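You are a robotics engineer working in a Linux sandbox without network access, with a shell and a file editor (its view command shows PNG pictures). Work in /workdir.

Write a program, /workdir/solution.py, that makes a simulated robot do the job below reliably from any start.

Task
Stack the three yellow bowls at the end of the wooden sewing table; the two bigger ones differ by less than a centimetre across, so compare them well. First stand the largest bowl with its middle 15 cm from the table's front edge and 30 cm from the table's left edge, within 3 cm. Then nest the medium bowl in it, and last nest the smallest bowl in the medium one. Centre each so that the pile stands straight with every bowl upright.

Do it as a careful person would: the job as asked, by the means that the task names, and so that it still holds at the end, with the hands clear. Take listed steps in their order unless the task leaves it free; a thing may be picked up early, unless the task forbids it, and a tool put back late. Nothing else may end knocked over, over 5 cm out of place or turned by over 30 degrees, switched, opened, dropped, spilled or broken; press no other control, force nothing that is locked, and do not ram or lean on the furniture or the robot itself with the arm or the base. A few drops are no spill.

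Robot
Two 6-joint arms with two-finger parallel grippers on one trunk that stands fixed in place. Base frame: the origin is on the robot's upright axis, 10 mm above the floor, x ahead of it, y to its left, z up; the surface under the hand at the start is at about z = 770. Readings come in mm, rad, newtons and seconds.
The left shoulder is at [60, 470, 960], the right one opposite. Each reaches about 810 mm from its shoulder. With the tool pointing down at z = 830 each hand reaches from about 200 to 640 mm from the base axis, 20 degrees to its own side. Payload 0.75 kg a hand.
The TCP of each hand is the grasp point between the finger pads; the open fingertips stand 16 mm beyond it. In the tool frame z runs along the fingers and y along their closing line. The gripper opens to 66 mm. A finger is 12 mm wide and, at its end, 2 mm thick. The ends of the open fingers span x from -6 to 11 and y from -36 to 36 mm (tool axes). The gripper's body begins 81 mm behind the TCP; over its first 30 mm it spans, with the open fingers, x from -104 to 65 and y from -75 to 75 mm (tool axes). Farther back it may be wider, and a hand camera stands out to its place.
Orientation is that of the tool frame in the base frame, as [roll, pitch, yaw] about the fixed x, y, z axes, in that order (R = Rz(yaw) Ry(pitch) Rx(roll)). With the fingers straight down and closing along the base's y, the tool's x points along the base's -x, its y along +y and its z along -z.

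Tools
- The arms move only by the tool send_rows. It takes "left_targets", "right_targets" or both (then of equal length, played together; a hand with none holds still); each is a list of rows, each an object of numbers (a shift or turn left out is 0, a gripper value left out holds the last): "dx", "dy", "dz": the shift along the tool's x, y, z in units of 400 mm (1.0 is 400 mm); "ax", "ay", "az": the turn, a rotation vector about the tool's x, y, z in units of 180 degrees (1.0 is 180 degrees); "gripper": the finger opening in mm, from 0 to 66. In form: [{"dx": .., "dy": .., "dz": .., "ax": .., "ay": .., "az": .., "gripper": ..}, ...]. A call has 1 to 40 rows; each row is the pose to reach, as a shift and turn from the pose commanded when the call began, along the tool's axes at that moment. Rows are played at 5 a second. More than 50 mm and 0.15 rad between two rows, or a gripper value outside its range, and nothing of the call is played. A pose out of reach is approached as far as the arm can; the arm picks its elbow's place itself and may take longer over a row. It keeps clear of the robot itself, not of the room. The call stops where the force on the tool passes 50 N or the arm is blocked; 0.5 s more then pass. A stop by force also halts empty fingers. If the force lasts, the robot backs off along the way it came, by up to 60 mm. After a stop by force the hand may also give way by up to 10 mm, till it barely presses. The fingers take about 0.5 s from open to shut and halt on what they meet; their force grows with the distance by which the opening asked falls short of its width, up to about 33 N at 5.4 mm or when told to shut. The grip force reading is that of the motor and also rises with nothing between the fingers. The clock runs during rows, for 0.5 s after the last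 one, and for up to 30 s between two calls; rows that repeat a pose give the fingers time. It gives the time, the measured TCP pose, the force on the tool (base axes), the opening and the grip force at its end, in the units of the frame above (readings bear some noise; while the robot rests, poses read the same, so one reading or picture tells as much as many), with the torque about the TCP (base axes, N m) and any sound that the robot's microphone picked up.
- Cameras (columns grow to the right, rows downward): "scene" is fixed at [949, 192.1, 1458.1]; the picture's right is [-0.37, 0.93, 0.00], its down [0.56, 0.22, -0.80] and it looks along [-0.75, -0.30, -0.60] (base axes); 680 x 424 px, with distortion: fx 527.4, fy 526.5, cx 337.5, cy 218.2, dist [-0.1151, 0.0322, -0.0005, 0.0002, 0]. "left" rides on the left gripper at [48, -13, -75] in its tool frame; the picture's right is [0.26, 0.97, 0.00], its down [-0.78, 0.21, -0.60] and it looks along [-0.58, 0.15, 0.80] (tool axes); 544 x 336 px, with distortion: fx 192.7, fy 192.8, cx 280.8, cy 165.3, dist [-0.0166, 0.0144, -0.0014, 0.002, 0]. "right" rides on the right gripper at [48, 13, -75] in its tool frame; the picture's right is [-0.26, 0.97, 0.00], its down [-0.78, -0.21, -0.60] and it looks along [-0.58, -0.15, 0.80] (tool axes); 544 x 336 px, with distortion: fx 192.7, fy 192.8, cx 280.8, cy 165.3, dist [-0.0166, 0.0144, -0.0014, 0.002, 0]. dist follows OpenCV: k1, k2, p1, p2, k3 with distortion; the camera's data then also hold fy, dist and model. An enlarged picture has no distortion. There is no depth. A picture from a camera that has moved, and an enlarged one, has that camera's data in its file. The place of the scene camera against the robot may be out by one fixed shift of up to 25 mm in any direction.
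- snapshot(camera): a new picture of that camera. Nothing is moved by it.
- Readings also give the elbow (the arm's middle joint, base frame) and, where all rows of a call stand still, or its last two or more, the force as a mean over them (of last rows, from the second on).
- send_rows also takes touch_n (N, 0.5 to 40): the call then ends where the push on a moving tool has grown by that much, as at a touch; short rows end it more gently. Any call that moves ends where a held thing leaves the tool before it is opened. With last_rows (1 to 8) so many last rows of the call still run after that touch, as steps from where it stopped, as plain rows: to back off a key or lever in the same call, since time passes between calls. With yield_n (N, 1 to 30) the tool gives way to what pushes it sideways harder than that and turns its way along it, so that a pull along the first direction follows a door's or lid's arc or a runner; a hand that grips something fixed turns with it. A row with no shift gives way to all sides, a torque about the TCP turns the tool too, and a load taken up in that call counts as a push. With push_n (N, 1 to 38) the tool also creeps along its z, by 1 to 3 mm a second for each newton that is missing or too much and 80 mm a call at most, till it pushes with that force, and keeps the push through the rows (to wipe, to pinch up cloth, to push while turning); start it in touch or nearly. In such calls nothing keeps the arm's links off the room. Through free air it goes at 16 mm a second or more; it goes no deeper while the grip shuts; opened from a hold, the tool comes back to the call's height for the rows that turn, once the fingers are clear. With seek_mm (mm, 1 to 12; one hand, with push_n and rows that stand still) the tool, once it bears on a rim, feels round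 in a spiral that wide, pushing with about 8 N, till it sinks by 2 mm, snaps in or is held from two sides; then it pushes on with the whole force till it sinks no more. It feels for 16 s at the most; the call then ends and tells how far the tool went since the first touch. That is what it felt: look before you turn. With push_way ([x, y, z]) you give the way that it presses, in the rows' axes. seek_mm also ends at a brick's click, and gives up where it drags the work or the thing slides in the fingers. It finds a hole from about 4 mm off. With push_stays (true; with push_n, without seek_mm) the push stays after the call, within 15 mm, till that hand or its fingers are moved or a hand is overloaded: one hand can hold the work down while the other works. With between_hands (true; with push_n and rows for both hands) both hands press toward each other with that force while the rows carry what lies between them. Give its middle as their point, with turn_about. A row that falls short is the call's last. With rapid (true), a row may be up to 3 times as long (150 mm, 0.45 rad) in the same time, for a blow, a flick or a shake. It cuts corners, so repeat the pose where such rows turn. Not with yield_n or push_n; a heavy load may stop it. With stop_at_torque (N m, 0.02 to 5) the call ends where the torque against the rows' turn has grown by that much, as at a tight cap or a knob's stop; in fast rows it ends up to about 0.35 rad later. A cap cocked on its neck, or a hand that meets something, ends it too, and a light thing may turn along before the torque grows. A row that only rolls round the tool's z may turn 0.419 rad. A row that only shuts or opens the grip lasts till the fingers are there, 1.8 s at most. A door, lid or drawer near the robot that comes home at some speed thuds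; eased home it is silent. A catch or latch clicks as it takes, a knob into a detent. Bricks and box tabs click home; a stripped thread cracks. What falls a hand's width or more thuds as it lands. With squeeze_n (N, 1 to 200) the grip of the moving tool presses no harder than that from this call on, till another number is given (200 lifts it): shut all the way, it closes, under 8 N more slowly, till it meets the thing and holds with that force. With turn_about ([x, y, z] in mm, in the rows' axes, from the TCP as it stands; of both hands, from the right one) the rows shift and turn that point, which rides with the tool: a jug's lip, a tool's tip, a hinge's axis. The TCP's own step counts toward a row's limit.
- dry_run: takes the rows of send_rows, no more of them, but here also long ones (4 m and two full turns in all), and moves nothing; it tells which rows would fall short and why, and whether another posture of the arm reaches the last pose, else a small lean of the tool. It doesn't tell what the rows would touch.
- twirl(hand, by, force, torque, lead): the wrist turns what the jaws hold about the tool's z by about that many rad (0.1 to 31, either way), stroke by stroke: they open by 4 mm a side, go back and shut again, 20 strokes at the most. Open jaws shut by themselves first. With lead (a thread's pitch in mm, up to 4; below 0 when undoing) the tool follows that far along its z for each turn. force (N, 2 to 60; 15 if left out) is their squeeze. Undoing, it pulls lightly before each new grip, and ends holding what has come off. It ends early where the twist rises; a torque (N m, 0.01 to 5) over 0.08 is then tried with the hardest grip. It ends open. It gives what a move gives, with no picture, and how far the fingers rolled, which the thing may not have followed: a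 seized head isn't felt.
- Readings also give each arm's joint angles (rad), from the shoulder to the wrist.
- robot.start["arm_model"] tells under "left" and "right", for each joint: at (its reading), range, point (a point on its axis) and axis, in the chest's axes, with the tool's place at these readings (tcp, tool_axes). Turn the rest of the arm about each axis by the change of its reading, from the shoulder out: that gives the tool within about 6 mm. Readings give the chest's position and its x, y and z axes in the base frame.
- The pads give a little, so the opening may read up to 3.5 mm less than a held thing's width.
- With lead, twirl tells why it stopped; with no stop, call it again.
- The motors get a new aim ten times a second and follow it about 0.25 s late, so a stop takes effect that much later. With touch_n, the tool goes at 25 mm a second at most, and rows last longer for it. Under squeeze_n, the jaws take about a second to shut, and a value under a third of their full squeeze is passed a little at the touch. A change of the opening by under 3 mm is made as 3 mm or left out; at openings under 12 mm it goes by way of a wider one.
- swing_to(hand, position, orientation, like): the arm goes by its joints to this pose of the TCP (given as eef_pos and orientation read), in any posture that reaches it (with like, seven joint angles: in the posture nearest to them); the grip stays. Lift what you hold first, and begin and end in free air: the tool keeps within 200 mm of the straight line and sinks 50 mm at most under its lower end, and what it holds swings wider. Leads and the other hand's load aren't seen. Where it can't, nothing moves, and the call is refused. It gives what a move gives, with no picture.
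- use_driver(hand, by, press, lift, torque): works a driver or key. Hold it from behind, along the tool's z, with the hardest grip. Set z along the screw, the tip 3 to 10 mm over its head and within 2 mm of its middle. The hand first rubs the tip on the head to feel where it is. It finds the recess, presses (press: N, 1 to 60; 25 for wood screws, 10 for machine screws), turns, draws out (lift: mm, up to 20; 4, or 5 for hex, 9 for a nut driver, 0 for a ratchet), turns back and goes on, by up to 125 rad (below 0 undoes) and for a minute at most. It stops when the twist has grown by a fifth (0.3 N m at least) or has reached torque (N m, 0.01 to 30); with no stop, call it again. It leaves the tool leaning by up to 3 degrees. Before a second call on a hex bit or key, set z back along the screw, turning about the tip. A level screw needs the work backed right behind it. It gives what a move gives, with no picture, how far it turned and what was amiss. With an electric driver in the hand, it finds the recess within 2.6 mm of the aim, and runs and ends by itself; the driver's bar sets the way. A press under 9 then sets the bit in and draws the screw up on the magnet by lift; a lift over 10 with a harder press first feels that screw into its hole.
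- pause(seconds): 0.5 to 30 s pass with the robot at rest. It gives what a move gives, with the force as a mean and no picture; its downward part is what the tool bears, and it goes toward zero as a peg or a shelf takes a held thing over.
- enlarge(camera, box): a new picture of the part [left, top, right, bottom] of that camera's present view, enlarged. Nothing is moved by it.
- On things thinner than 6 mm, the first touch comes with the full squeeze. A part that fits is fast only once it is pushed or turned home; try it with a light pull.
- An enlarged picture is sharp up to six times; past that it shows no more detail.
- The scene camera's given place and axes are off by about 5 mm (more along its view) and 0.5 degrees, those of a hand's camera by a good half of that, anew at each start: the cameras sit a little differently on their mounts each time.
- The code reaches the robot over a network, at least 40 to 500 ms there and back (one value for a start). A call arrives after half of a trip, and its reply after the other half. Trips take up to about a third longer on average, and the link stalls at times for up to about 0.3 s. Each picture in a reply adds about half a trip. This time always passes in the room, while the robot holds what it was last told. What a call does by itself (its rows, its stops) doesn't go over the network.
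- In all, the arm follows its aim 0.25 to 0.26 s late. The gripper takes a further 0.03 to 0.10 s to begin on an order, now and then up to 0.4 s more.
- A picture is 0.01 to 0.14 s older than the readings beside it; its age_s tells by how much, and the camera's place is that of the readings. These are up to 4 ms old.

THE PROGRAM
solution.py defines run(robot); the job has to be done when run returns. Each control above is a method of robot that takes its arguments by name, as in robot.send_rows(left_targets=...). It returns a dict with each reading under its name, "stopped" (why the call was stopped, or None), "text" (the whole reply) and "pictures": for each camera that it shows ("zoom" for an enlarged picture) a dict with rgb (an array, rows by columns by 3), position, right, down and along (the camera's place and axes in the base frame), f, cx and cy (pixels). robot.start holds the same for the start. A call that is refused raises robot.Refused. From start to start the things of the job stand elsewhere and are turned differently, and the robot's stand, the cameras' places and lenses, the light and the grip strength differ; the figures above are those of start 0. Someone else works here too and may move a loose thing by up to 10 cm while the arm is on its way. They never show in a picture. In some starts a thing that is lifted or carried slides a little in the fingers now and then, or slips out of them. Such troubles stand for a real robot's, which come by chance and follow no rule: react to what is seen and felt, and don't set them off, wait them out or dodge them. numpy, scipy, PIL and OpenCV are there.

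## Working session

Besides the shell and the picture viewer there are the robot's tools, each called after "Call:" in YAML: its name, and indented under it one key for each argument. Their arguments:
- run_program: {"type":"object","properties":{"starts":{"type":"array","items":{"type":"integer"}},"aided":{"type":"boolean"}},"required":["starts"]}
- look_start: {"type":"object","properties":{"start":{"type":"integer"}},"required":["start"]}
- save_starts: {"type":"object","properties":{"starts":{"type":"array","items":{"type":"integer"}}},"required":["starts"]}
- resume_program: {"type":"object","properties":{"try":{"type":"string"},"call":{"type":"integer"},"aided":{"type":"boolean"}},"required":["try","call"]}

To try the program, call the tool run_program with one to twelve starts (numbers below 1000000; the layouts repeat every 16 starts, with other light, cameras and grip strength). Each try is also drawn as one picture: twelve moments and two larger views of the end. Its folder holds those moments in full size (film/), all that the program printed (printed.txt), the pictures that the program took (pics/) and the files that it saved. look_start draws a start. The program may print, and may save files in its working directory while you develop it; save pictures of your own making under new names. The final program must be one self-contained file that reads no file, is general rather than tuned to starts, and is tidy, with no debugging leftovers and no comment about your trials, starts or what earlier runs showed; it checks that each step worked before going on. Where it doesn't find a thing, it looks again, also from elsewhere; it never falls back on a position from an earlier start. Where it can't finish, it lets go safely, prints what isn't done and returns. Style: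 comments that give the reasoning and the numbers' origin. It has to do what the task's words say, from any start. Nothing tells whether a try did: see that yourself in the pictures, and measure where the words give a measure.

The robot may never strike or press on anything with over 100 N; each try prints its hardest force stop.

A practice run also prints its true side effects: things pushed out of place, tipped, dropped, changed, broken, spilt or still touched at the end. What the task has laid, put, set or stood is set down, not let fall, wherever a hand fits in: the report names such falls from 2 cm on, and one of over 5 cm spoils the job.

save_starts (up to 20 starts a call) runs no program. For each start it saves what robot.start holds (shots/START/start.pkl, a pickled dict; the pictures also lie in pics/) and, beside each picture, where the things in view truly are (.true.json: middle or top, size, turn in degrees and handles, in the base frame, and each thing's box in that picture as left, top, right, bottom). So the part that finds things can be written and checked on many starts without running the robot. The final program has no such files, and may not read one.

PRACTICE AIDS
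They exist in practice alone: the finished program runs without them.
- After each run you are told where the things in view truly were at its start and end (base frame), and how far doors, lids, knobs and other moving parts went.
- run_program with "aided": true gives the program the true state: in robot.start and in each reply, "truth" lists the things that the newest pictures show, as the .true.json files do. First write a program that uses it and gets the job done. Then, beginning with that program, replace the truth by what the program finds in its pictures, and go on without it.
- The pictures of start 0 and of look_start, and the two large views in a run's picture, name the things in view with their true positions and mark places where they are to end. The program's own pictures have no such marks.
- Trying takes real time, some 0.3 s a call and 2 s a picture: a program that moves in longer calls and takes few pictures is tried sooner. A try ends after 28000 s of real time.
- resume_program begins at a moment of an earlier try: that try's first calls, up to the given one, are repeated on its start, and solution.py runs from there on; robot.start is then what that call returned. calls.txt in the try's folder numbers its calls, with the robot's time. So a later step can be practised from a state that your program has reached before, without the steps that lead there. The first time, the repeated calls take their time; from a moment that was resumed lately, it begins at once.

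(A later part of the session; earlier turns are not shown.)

View /workdir/runs/003_start0/film.png

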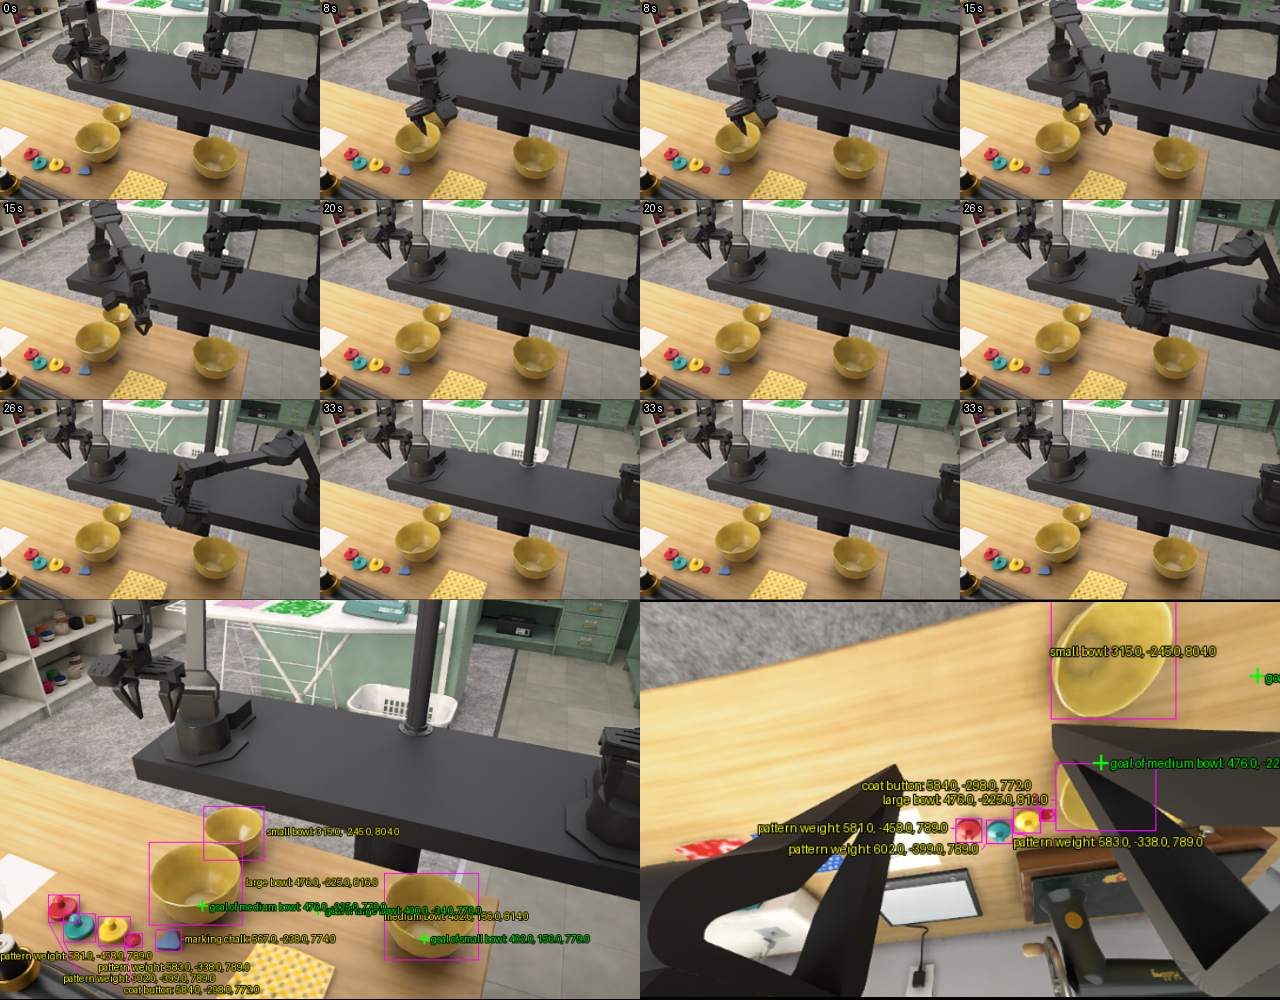

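```bash
cd /workdir; cat > dev/mont.py <<'E'
import sys,cv2,numpy as np
def mont(ims,cols,out,labels=None,scale=1.0):
    h=max(i.shape[0] for i in ims); w=max(i.shape[1] for i in ims)
    rows=(len(ims)+cols-1)//cols
    M=np.zeros((rows*h,cols*w,3),np.uint8)
    for k,i in enumerate(ims):
        if i.ndim==2: i=cv2.cvtColor(i,cv2.COLOR_GRAY2BGR)
        y,x=k//cols*h,k%cols*w
        M[y:y+i.shape[0],x:x+i.shape[1]]=i
        if labels: cv2.putText(M,str(labels[k]),(x+5,y+20),0,0.6,(0,0,255),2)
    if scale!=1: M=cv2.resize(M,None,fx=scale,fy=scale,interpolation=cv2.INTER_AREA)
    cv2.imwrite(out,M)
if __name__=='__main__':
    fs=sys.argv[3:]
    mont([cv2.imread(f) for f in fs],int(sys.argv[2]),sys.argv[1],[f.split('/')[-1] for f in fs])
E
P=runs/003_start0/pics; python3 dev/mont.py dev/a.png 2 $P/00[1236]_zoom.png; python3 dev/mont.py dev/b.png 3 $P/0{05,08,10,13,15,17,20,22}_right.png $P/0{27,29,32,34}_left.png
```

```text
(no output)
```

View /workdir/dev/a.png

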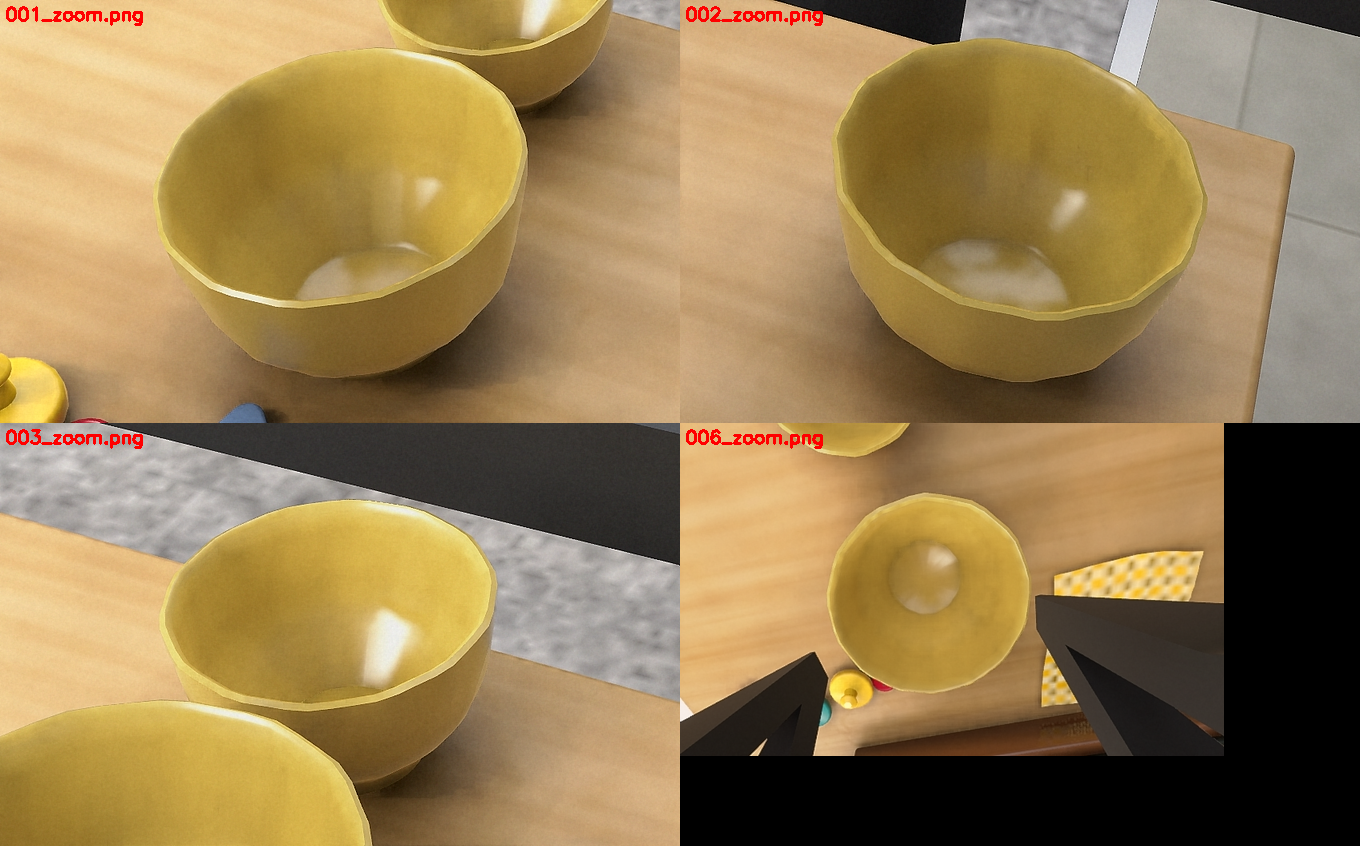

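View /workdir/dev/b.png

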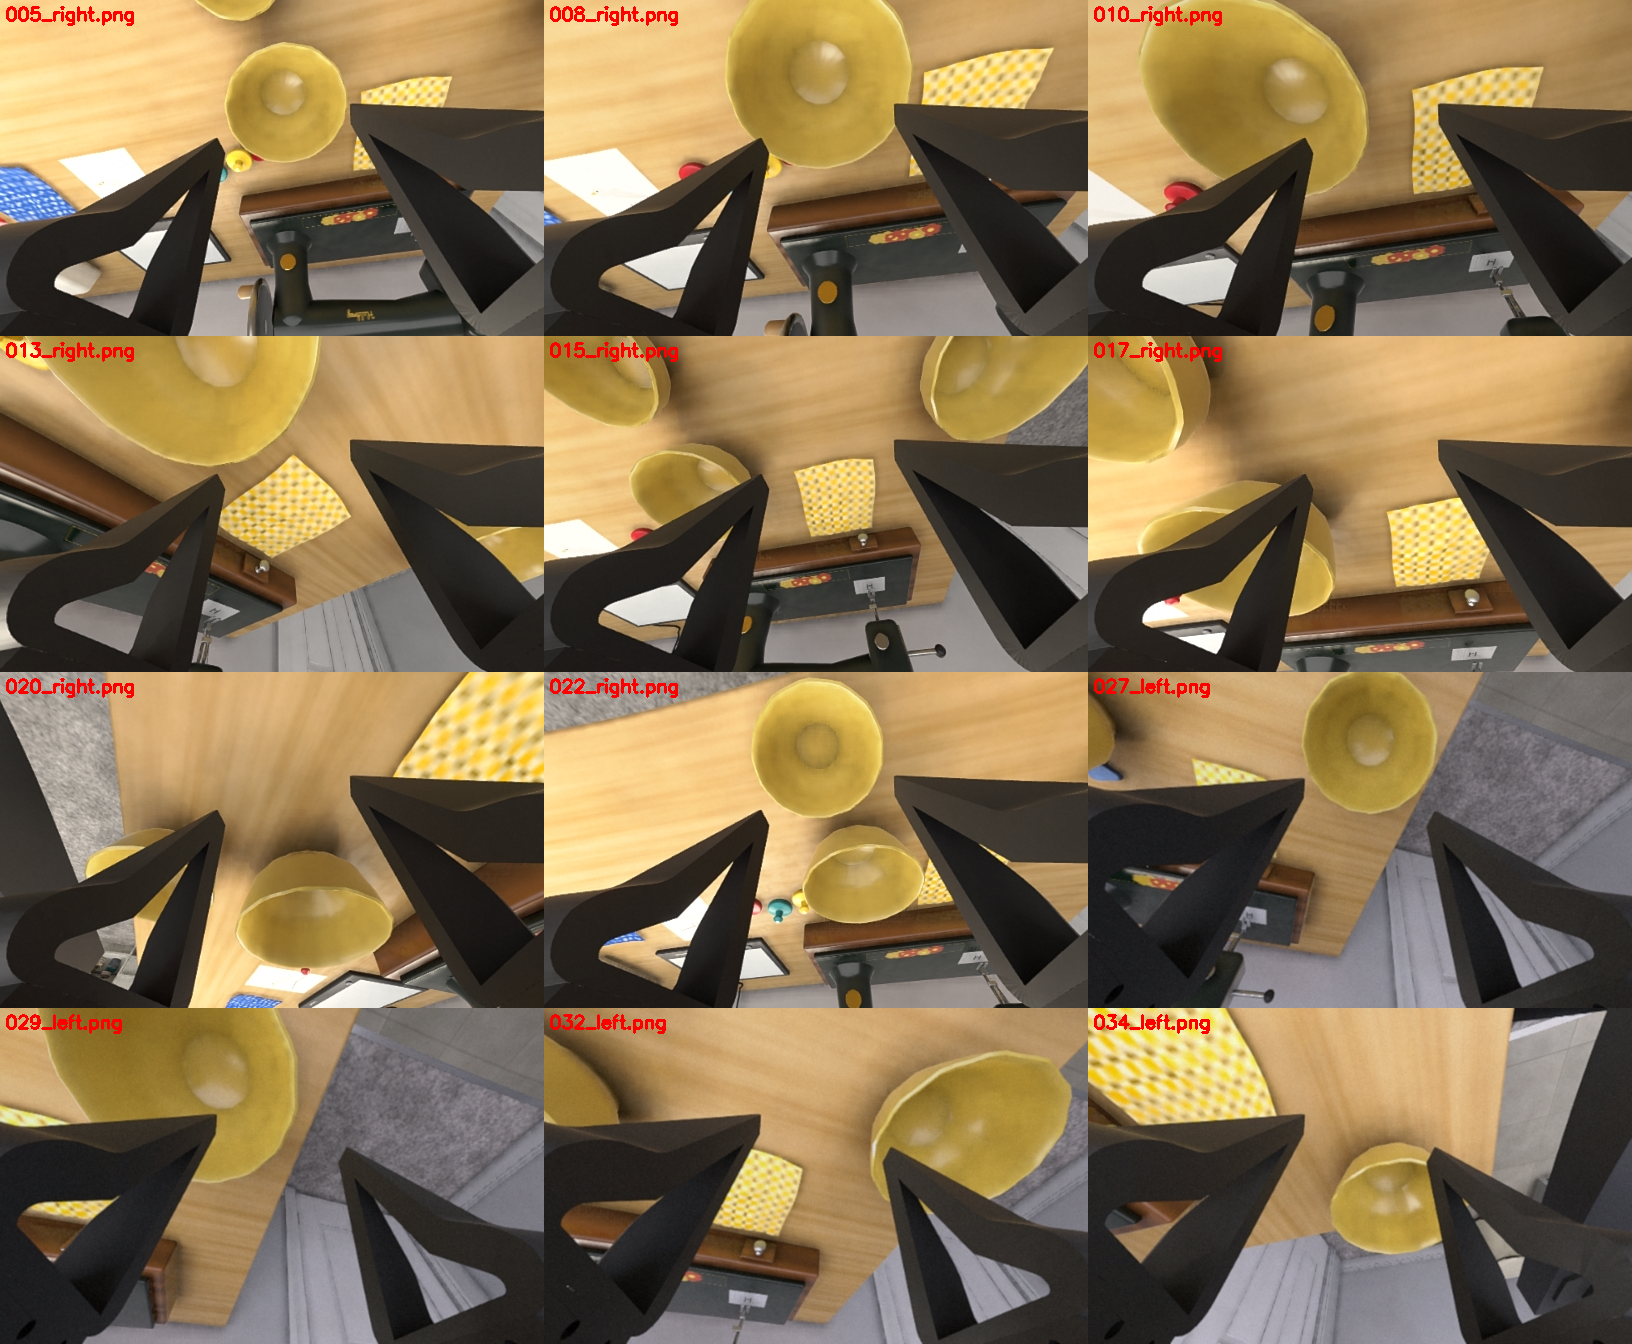

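```bash
cd /workdir; cat > dev/common.py <<'E'
import numpy as np, cv2, pickle, json
from mont import mont
def proj(p,X):
    X=np.asarray(X,float)-p['position']
    z=X@p['along']; x=X@p['right']/z; y=X@p['down']/z
    if p.get('dist') is not None:
        k1,k2,p1,p2,k3=p['dist']; r2=x*x+y*y; s=1+k1*r2+k2*r2**2+k3*r2**3
        x,y=x*s+2*p1*x*y+p2*(r2+2*x*x), y*s+p1*(r2+2*y*y)+2*p2*x*y
    uv=np.stack([p['f']*x+p['cx'],p.get('fy',p['f'])*y+p['cy']],-1)
    uv[z<1]=-1e4
    return uv
def circ(c,r,n=90):
    a=np.linspace(0,2*np.pi,n,endpoint=False)
    return np.array(c)+r*np.stack([np.cos(a),np.sin(a),0*a],1)
def dots(im,uv,col,r=0):
    for u,v in uv:
        if abs(u)<5000 and abs(v)<5000: cv2.circle(im,(int(round(u)),int(round(v))),r,col,-1)
def truth(s):
    T={}
    for c in ['scene','left','right']:
        for t in json.load(open(f'/workdir/shots/{s}/pics/000_{c}.true.json'))['things']: T[t['name']]=t
    return T
def rim(t):
    return np.array([*t['centre'][:2],t['foot_top_z'][1]-1.5]), (t['size'][0]+t['size'][1])/4
def table(t):
    a=np.radians(t['yaw']+90); ex=np.array([np.cos(a),np.sin(a),0]); ey=np.array([-np.sin(a),np.cos(a),0])
    return np.array(t['top']),ex,ey
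E
cat > dev/ov.py <<'E'
from common import *
L=pickle.load(open('../runs/003_start0/log.pkl','rb'))
T=truth(0); ims=[]
for tag,r in L:
    for c,p in r['pictures'].items():
        im=p['rgb'][:,:,::-1].copy()
        for n in ('large','medium','small'):
            dots(im,proj(p,circ(*rim(T[n+' bowl']))),(255,0,0),1)
        a=np.radians(-1.2); ex=np.array([np.cos(a),np.sin(a),0]); ey=np.array([-np.sin(a),np.cos(a),0])
        C=np.array([400,-34,770])-150*ex+300*ey
        dots(im,proj(p,C+np.arange(0,700,10)[:,None]*ex),(0,0,255),1)
        dots(im,proj(p,C-np.arange(0,900,10)[:,None]*ey),(0,0,255),1)
        if c in('left','right'): ims.append(im)
        if c=='scene': cv2.imwrite('a.png',im)
mont([ims[i] for i in (0,1,2,3,6,8,9,11,14)],3,'b.png')
E
cd dev; python3 ov.py
```

```text
(no output)
```

View /workdir/dev/a.png

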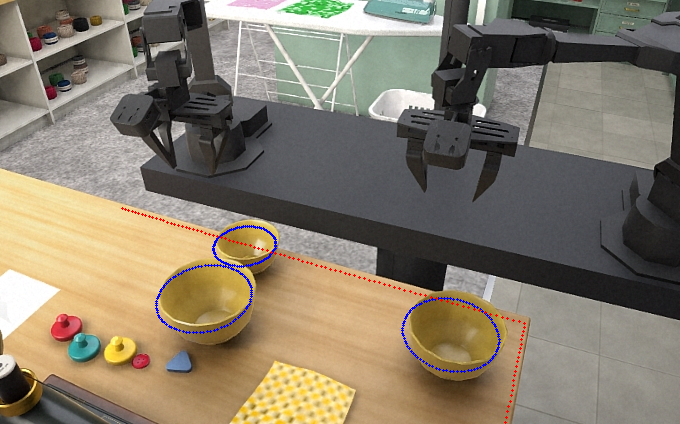

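View /workdir/dev/b.png

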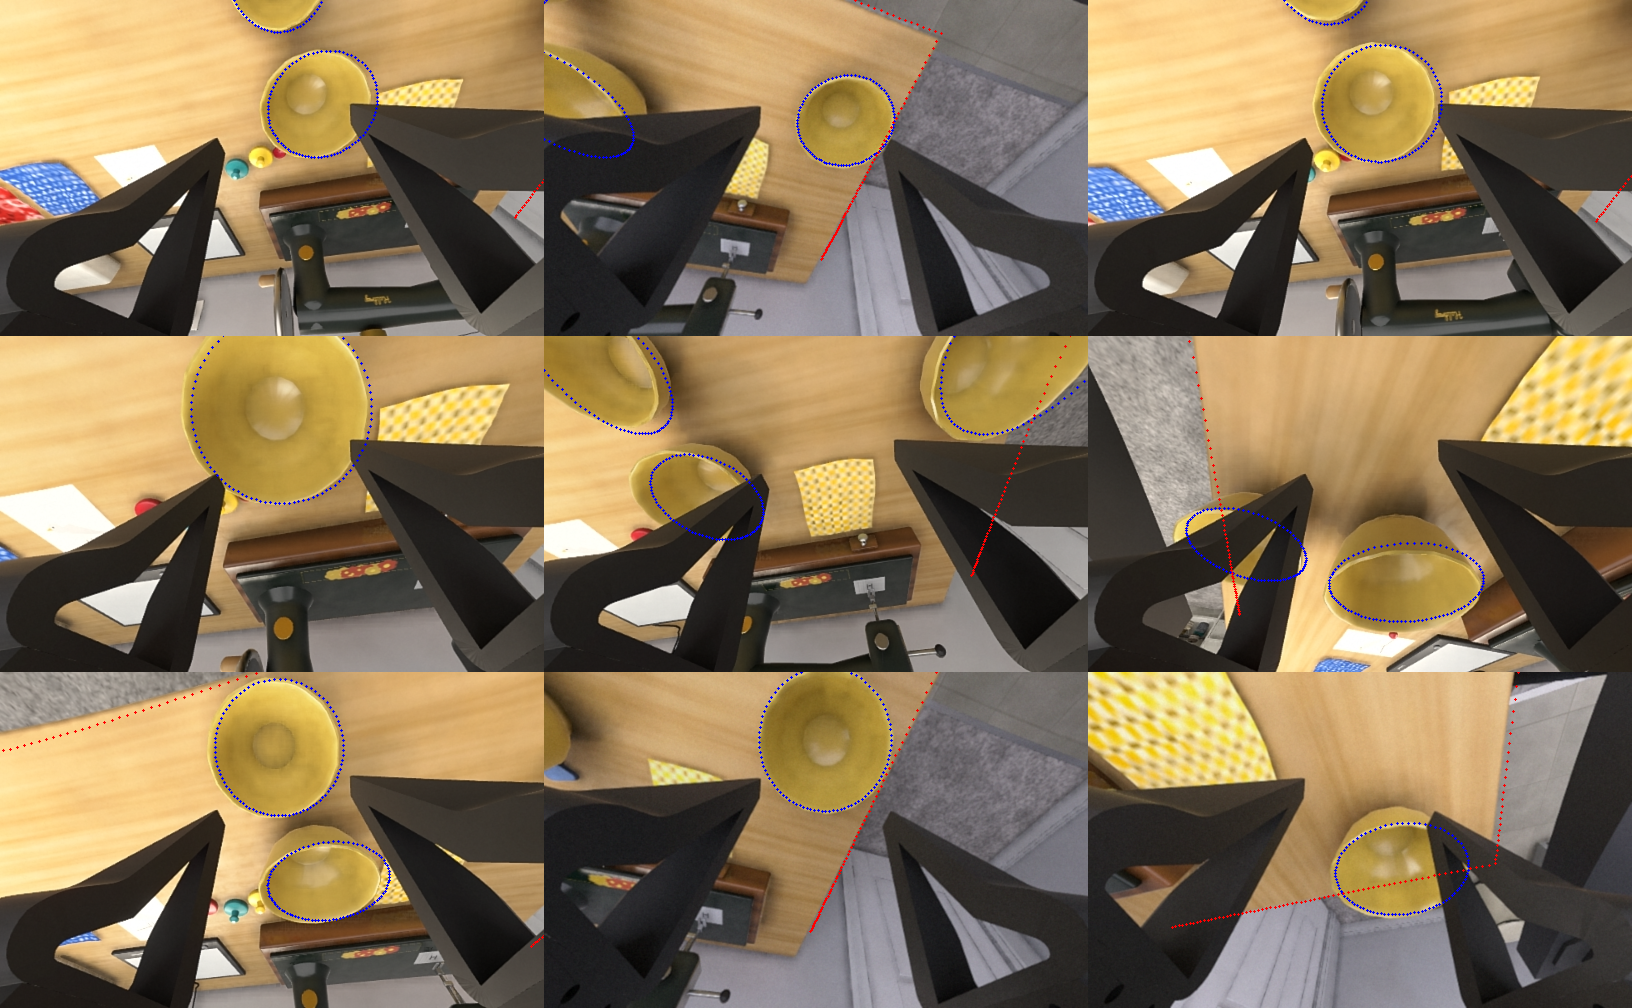

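```bash
cd /workdir/dev; cat > col.py <<'E'
from common import *
ims=[]
def yel(rgb):
    f=np.log(cv2.GaussianBlur(rgb.astype(np.float32),(0,0),0.8)+12)
    return (0.25*f[...,0]+0.75*f[...,1]-f[...,2])
for s,c in [(4,'scene'),(5,'scene'),(8,'scene'),(12,'scene'),(13,'scene'),(14,'scene'),(15,'scene'),(17,'scene'),(2,'scene'),(5,'right'),(8,'right'),(8,'left')]:
    p=pickle.load(open(f'../shots/{s}/start.pkl','rb'))['pictures'][c]
    ims.append(cv2.applyColorMap(np.clip(yel(p['rgb'])*190,0,255).astype(np.uint8),cv2.COLORMAP_TURBO))
mont(ims,3,'a.png',scale=0.75)
E
python3 col.py
```

```text
(no output)
```

View /workdir/dev/a.png

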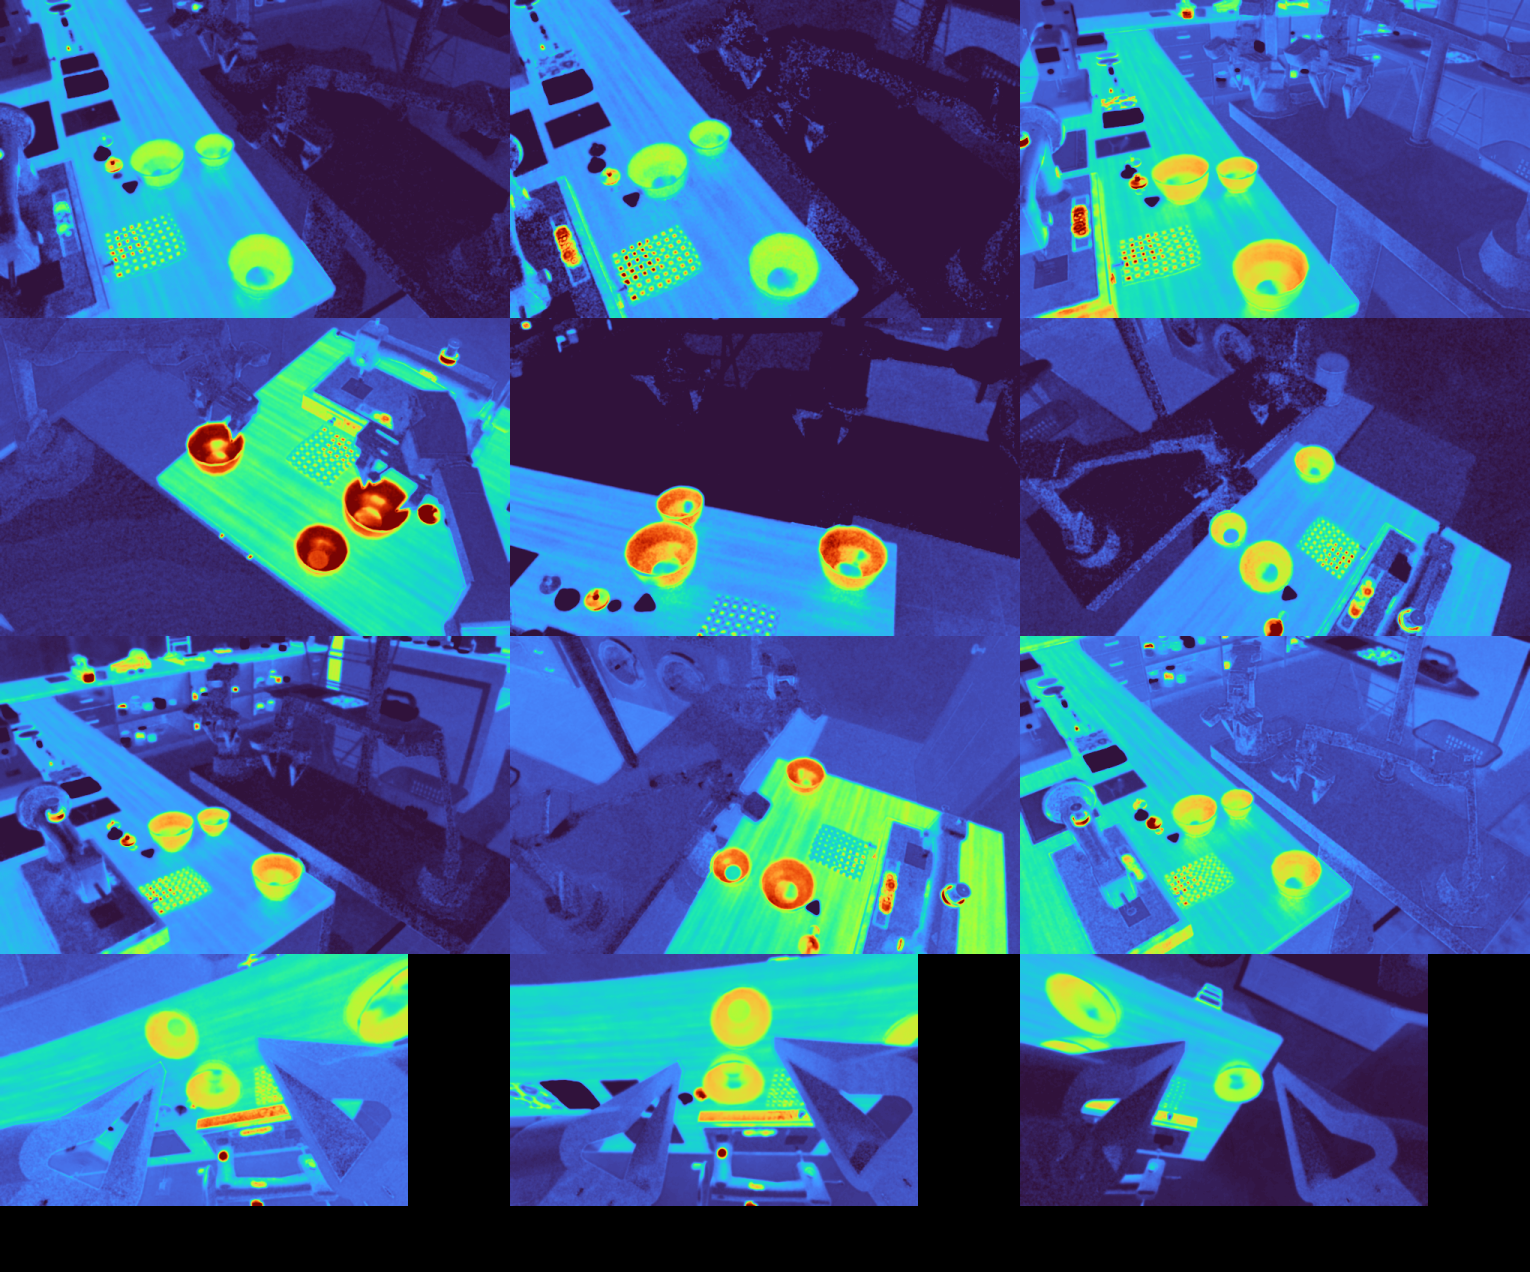

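```bash
cd /workdir; cat > dev/base.py <<'E'
import numpy as np, pickle, time, cv2
from scipy.spatial.transform import Rotation as Rot
LOG=[]
def rec(tag,r):
    LOG.append((tag,dict(r))); return r
def pose(r,h):
    return np.array(r[h+'_eef_pos'],float), Rot.from_euler('xyz',r[h+'_orientation']).as_matrix()
DOWN=np.diag([-1.,1,-1]); UP=np.array([0,0,1.])
def Rz(a): return Rot.from_euler('z',a).as_matrix()
def rv(v): return Rot.from_rotvec(v).as_matrix()
class Bot:
    def __init__(s,robot):
        s.robot=robot; s.r=rec('start',robot.start)
        s.cmd={h:pose(s.r,h) for h in ('left','right')}
    def move(s,h,p,R=None,g=None,step=30,hold=1,tag='',**kw):
        p0,R0=s.cmd[h]; p=np.array(p,float)
        if R is None: R=R0
        d=R0.T@(p-p0); a=Rot.from_matrix(R0.T@R).as_rotvec()
        n=int(max(np.linalg.norm(d)/step,np.linalg.norm(a)/(0.004*step)))+1
        n=min(n,38)
        rows=[]
        for i in list(range(1,n+1))+[n]*hold:
            row=dict(zip(['dx','dy','dz','ax','ay','az'],[float(x) for x in list(d*i/n/400)+list(a*i/n/np.pi)]))
            if g is not None: row['gripper']=g
            rows.append(row)
        r=s.r=s.robot.send_rows(**{h+'_targets':rows},**kw)
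        rec(('move',h,p,R),r)
        s.cmd[h]=(p,R)
        pm,Rm=pose(r,h)
        print(tag,h,'t',r['t'],'cmd',np.round(p),'err',np.round(pm-p,1),np.round(np.degrees(Rot.from_matrix(Rm@R.T).as_rotvec()),1),r['stopped'],r[h+'_contact_force'],r[h+'_grip_width'],r[h+'_grasp_force'])
        return r
    def snap(s,c): return rec('snap',s.robot.snapshot(camera=c))
    def zoom(s,c,b): return rec('zoom',s.robot.enlarge(camera=c,box=b))
    def settle(s,h,p,R,n=4,tol=2,**kw):
        for i in range(n):
            pm,Rm=pose(s.r,h)
            if np.linalg.norm(pm-p)<tol: break
            s.move(h,s.cmd[h][0]+p-pm,R@Rm.T@s.cmd[h][1],tag='  fix',step=8,**kw)
    def truth(s,c='scene',names=('large','medium','small')):
        r=s.snap(c)
        T={t['name']:t for t in r['truth']}
        for n in names:
            t=T.get(n+' bowl')
            if t: print('   TRUE',n,t['centre'],'tilt',t['tilt'],'yaw',t['yaw'],t['foot_top_z'])
        return T
def save(): pickle.dump(LOG,open('log.pkl','wb'))
E
cat > dev/e2.py <<'E'
def run(robot):
    b=Bot(robot); h='right'
    print(robot.dry_run(right_targets=[{'dx':-1.5}])['text'])
    print(robot.dry_run(right_targets=[{'dx':-0.1}]))
    print(robot.dry_run(right_targets=[{'dx':0.3},{'dx':0.6,'dz':0.5},{'dy':0.9}]))
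    b.move('left',[300,400,1050],DOWN)
    rng=np.random.default_rng(0)
    for i in range(14):
        p=np.array([rng.uniform(280,460),rng.uniform(-350,-80),rng.uniform(1000,1080)])
        R=rv(rng.normal(size=3)*0.12)@Rz(rng.uniform(0,2))@DOWN
        b.move(h,p,R)
        b.move(h,p-[0,0,30],R,step=10)
        b.move(h,p-[0,0,35],R,step=10)
        b.move(h,p-[0,0,25],R,step=10)
    b.move(h,[300,-400,1050],DOWN)
    # side views of the large bowl by the left camera
    b.move('left',[420,20,1050],Rz(-1.57)@DOWN)
    R=rv([-0.6,0,0])@Rz(-1.57)@DOWN
    b.move('left',[460,-60,950],R)
    b.move('left',[460,-70,850],R)
    b.snap('left'); b.zoom('left',[170,40,400,240])
    b.move('left',[460,-60,1000],R)
    save()
E
cat dev/base.py dev/e2.py > solution.py
```

```text
(no output)
```

Call:
run_program:
  starts: [0]
  aided: true

```text
start 0: the program ran to its end; ended at 101 s after 67 calls; force stops 0; side effects: none; picture: runs/004_start0/film.png
truly, at the start (base frame, mm): large bowl middle [476.0, -225.0, 816.0], turned 89.0 degrees; medium bowl middle [402.0, 156.0, 814.0], turned -141.0 degrees; small bowl middle [315.0, -245.0, 804.0], turned 105.0 degrees; marking chalk middle [567.0, -238.0, 774.0], turned 48.0 degrees; pattern weight middle [583.0, -338.0, 789.0], turned 89.0 degrees; coat button middle [584.0, -298.0, 772.0], turned 112.0 degrees; pattern weight middle [602.0, -399.0, 789.0], turned 89.0 degrees; pattern weight middle [581.0, -458.0, 789.0], turned 89.0 degrees; hem piece middle [587.0, -36.0, 771.0], its own corners [[669.0, -111.0, 771.0], [675.0, 26.0, 771.0], [509.0, 37.0, 771.0], [502.0, -100.0, 772.0]], 100% lying open; thread spool middle [807.0, -193.0, 1057.0], turned -179.0 degrees; hand crank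 machine crank middle [803.0, -347.0, 977.0], turned to 0.0 degrees (shut 0.0, open 360.0); presser feet drawer middle [421.0, 26.0, 625.0], slid to 55.1 (shut 0.0, open 328.0)
truly, at the end (base frame, mm): large bowl middle [476.0, -225.0, 816.0], turned 89.0 degrees; sewing table top top [485.0, -1136.0, 770.0], turned -91.0 degrees; medium bowl middle [402.0, 156.0, 814.0], turned -141.0 degrees; small bowl middle [315.0, -245.0, 804.0], turned 105.0 degrees; hem piece middle [587.0, -36.0, 771.0], its own corners [[669.0, -111.0, 771.0], [675.0, 26.0, 771.0], [509.0, 37.0, 771.0], [502.0, -100.0, 772.0]], 100% lying open; hand crank machine bobbin drawer middle [711.0, -1.0, 796.0], slid to 0.0 (shut 0.0, open 55.0); marking chalk middle [567.0, -238.0, 774.0], turned 48.0 degrees; presser feet drawer middle [421.0, 26.0, 625.0], slid to 55.1 (shut 0.0, open 328.0); hand crank machine presser foot middle [810.0, -3.0, 895.0], slid to 0.0 (shut 0.0, open 13.0); coat button middle [584.0, -298.0, 772.0], turned 112.0 degrees; hand crank machine middle [808.0, -131.0, 909.0], turned -91.0 degrees; thread spool middle [807.0, -193.0, 1057.0], turned -179.0 degrees; pattern weight middle [583.0, -338.0, 789.0], turned 89.0 degrees
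truly, parts that move: hand crank machine crank turns from 0 (shut) to 360 (open) degrees: 0 at the start, 0 to 0 on the way, 0 at the end; presser feet drawer slides from 0 (shut) to 328 (open) mm: 55.1 at the start, 55.1 to 55.1 on the way, 55.1 at the end; hand crank machine bobbin drawer slides from 0 (shut) to 55 (open) mm: 0 at the start, 0 to 0 on the way, 0 at the end; hand crank machine needle bar slides from 0 (shut) to 24 (open) mm: 0 at the start, 0 to 0 on the way, 0 at the end; hand crank machine presser foot slides from 0 (shut) to 13 (open) mm: 0 at the start, 0 to 0 on the way, 0 at the end; hand crank machine foot lever turns from 0 (shut) to 50 (open) degrees: 0 at the start, 0 to 0 on the way, 0 at the end
 -269. 1019.] err [ 2.2 -0.4 -3.7] [-0.4  0.4 -0.1] None [12.4, 5.2, 3.9] 66.0 0.1
 right t 62.3 cmd [ 384. -269. 1029.] err [ 0.4 -0.6 -9.2] [-0.6  1.   0.2] None [-1.8, -0.2, -8.0] 66.0 0.0
 right t 65.7 cmd [ 393. -100. 1035.] err [ 2.5 -0.5  3.6] [ 0.2 -0.6 -0.5] None [-17.2, -17.1, -9.3] 66.0 0.0
 right t 67.1 cmd [ 393. -100. 1005.] err [  2.2   0.6 -16.4] [-1.6  1.1 -0.3] None [24.0, 24.6, 7.4] 66.0 0.1
 right t 68.1 cmd [ 393. -100. 1000.] err [  2.    0.2 -16.4] [-1.5  1.1 -0.4] None [24.1, 24.2, 7.0] 66.0 0.1
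 right t 69.1 cmd [ 393. -100. 1010.] err [  1.9  -0.3 -16.1] [-1.4  0.9 -0.2] None [-1.6, -3.5, -9.0] 66.0 0.1
 right t 70.7 cmd [ 363. -145. 1040.] err [  2.7   1.7 -11. ] [-1.5  0.7  0.1] None [13.7, 15.3, 5.1] 66.0 0.0
 right t 72.3 cmd [ 363. -145. 1010.] err [ 1.5  0.7 -9.1] [-1.2  0.5  0.1] None [12.8, 13.9, 4.2] 66.0 0.0
 right t 73.3 cmd [ 363. -145. 1005.] err [ 1.6  0.8 -8.5] [-1.2  0.5  0.1] None [11.3, 12.6, 3.7] 66.0 0.0
 right t 74.5 cmd [ 363. -145. 1015.] err [  0.3  -0.6 -14.2] [-1.6  0.8  0.1] None [1.5, 1.4, -9.5] 66.0 0.0
 right t 77.5 cmd [ 408.  -98. 1009.] err [-3.1 -2.   3.5] [-0.6 -0.4  0.4] None [-12.6, -13.6, -5.0] 66.0 0.1
 right t 79.1 cmd [408. -98. 979.] err [-0.9  0.4  7.6] [ 0.2 -0.7  0.1] None [1.6, 1.9, 6.3] 66.0 0.0
 right t 80.1 cmd [408. -98. 974.] err [-0.7  0.1  7.4] [ 0.3 -0.7 -0.1] None [1.0, 1.3, 5.3] 66.0 0.0
 right t 81.3 cmd [408. -98. 984.] err [-1.8 -0.4  1.2] [-0.1 -0.3  0. ] None [-12.6, -11.9, -6.2] 66.0 0.1
 right t 84.0 cmd [ 435.  -85. 1077.] err [ -8.4  -3.4 -17.7] [  1.7  -1.3 -20.6] None [-7.1, -6.5, -2.0] 66.0 0.1
 right t 85.4 cmd [ 435.  -85. 1047.] err [ -8.4  -2.4 -43.8] [ -1.1   1.1 -20.3] None [10.4, 10.5, -0.5] 66.0 0.0
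 right t 86.4 cmd [ 435.  -85. 1042.] err [ -7.1  -1.2 -40.3] [ -0.6   0.7 -20.4] None [25.5, 23.3, 8.2] 66.0 0.1
 right t 87.4 cmd [ 435.  -85. 1052.] err [ -7.5  -1.9 -38.6] [ -0.3   0.4 -20.1] None [-4.4, -4.8, -8.4] 66.0 0.0
 right t 91.0 cmd [ 300. -400. 1050.] err [-107.5   66.7  -30. ] [  1.2  -0.5 -20.4] None [9.1, 7.5, 3.1] 66.0 0.0
 left t 94.4 cmd [ 420.   20. 1050.] err [-14.8  47.2   3.9] [-0.3 -0.1 11.1] None [-3.9, 5.3, -0.4] 66.0 0.0
 left t 96.7 cmd [460. -60. 950.] err [-1.5 54.3 -4.4] [ 0.3  0.3 10.5] None [7.1, -6.6, 2.4] 66.0 0.0
 left t 98.2 cmd [460. -70. 850.] err [ 2.8 55.   7.7] [-0.4 -0.2 10.9] None [3.6, -2.4, 5.5] 66.0 0.0
 left t 100.5 cmd [ 460.  -60. 1000.] err [ -2.   55.4 -24.5] [ 1.6  1.6 10.7] None [-2.1, 1.9, -8.9] 66.0 0.2
```

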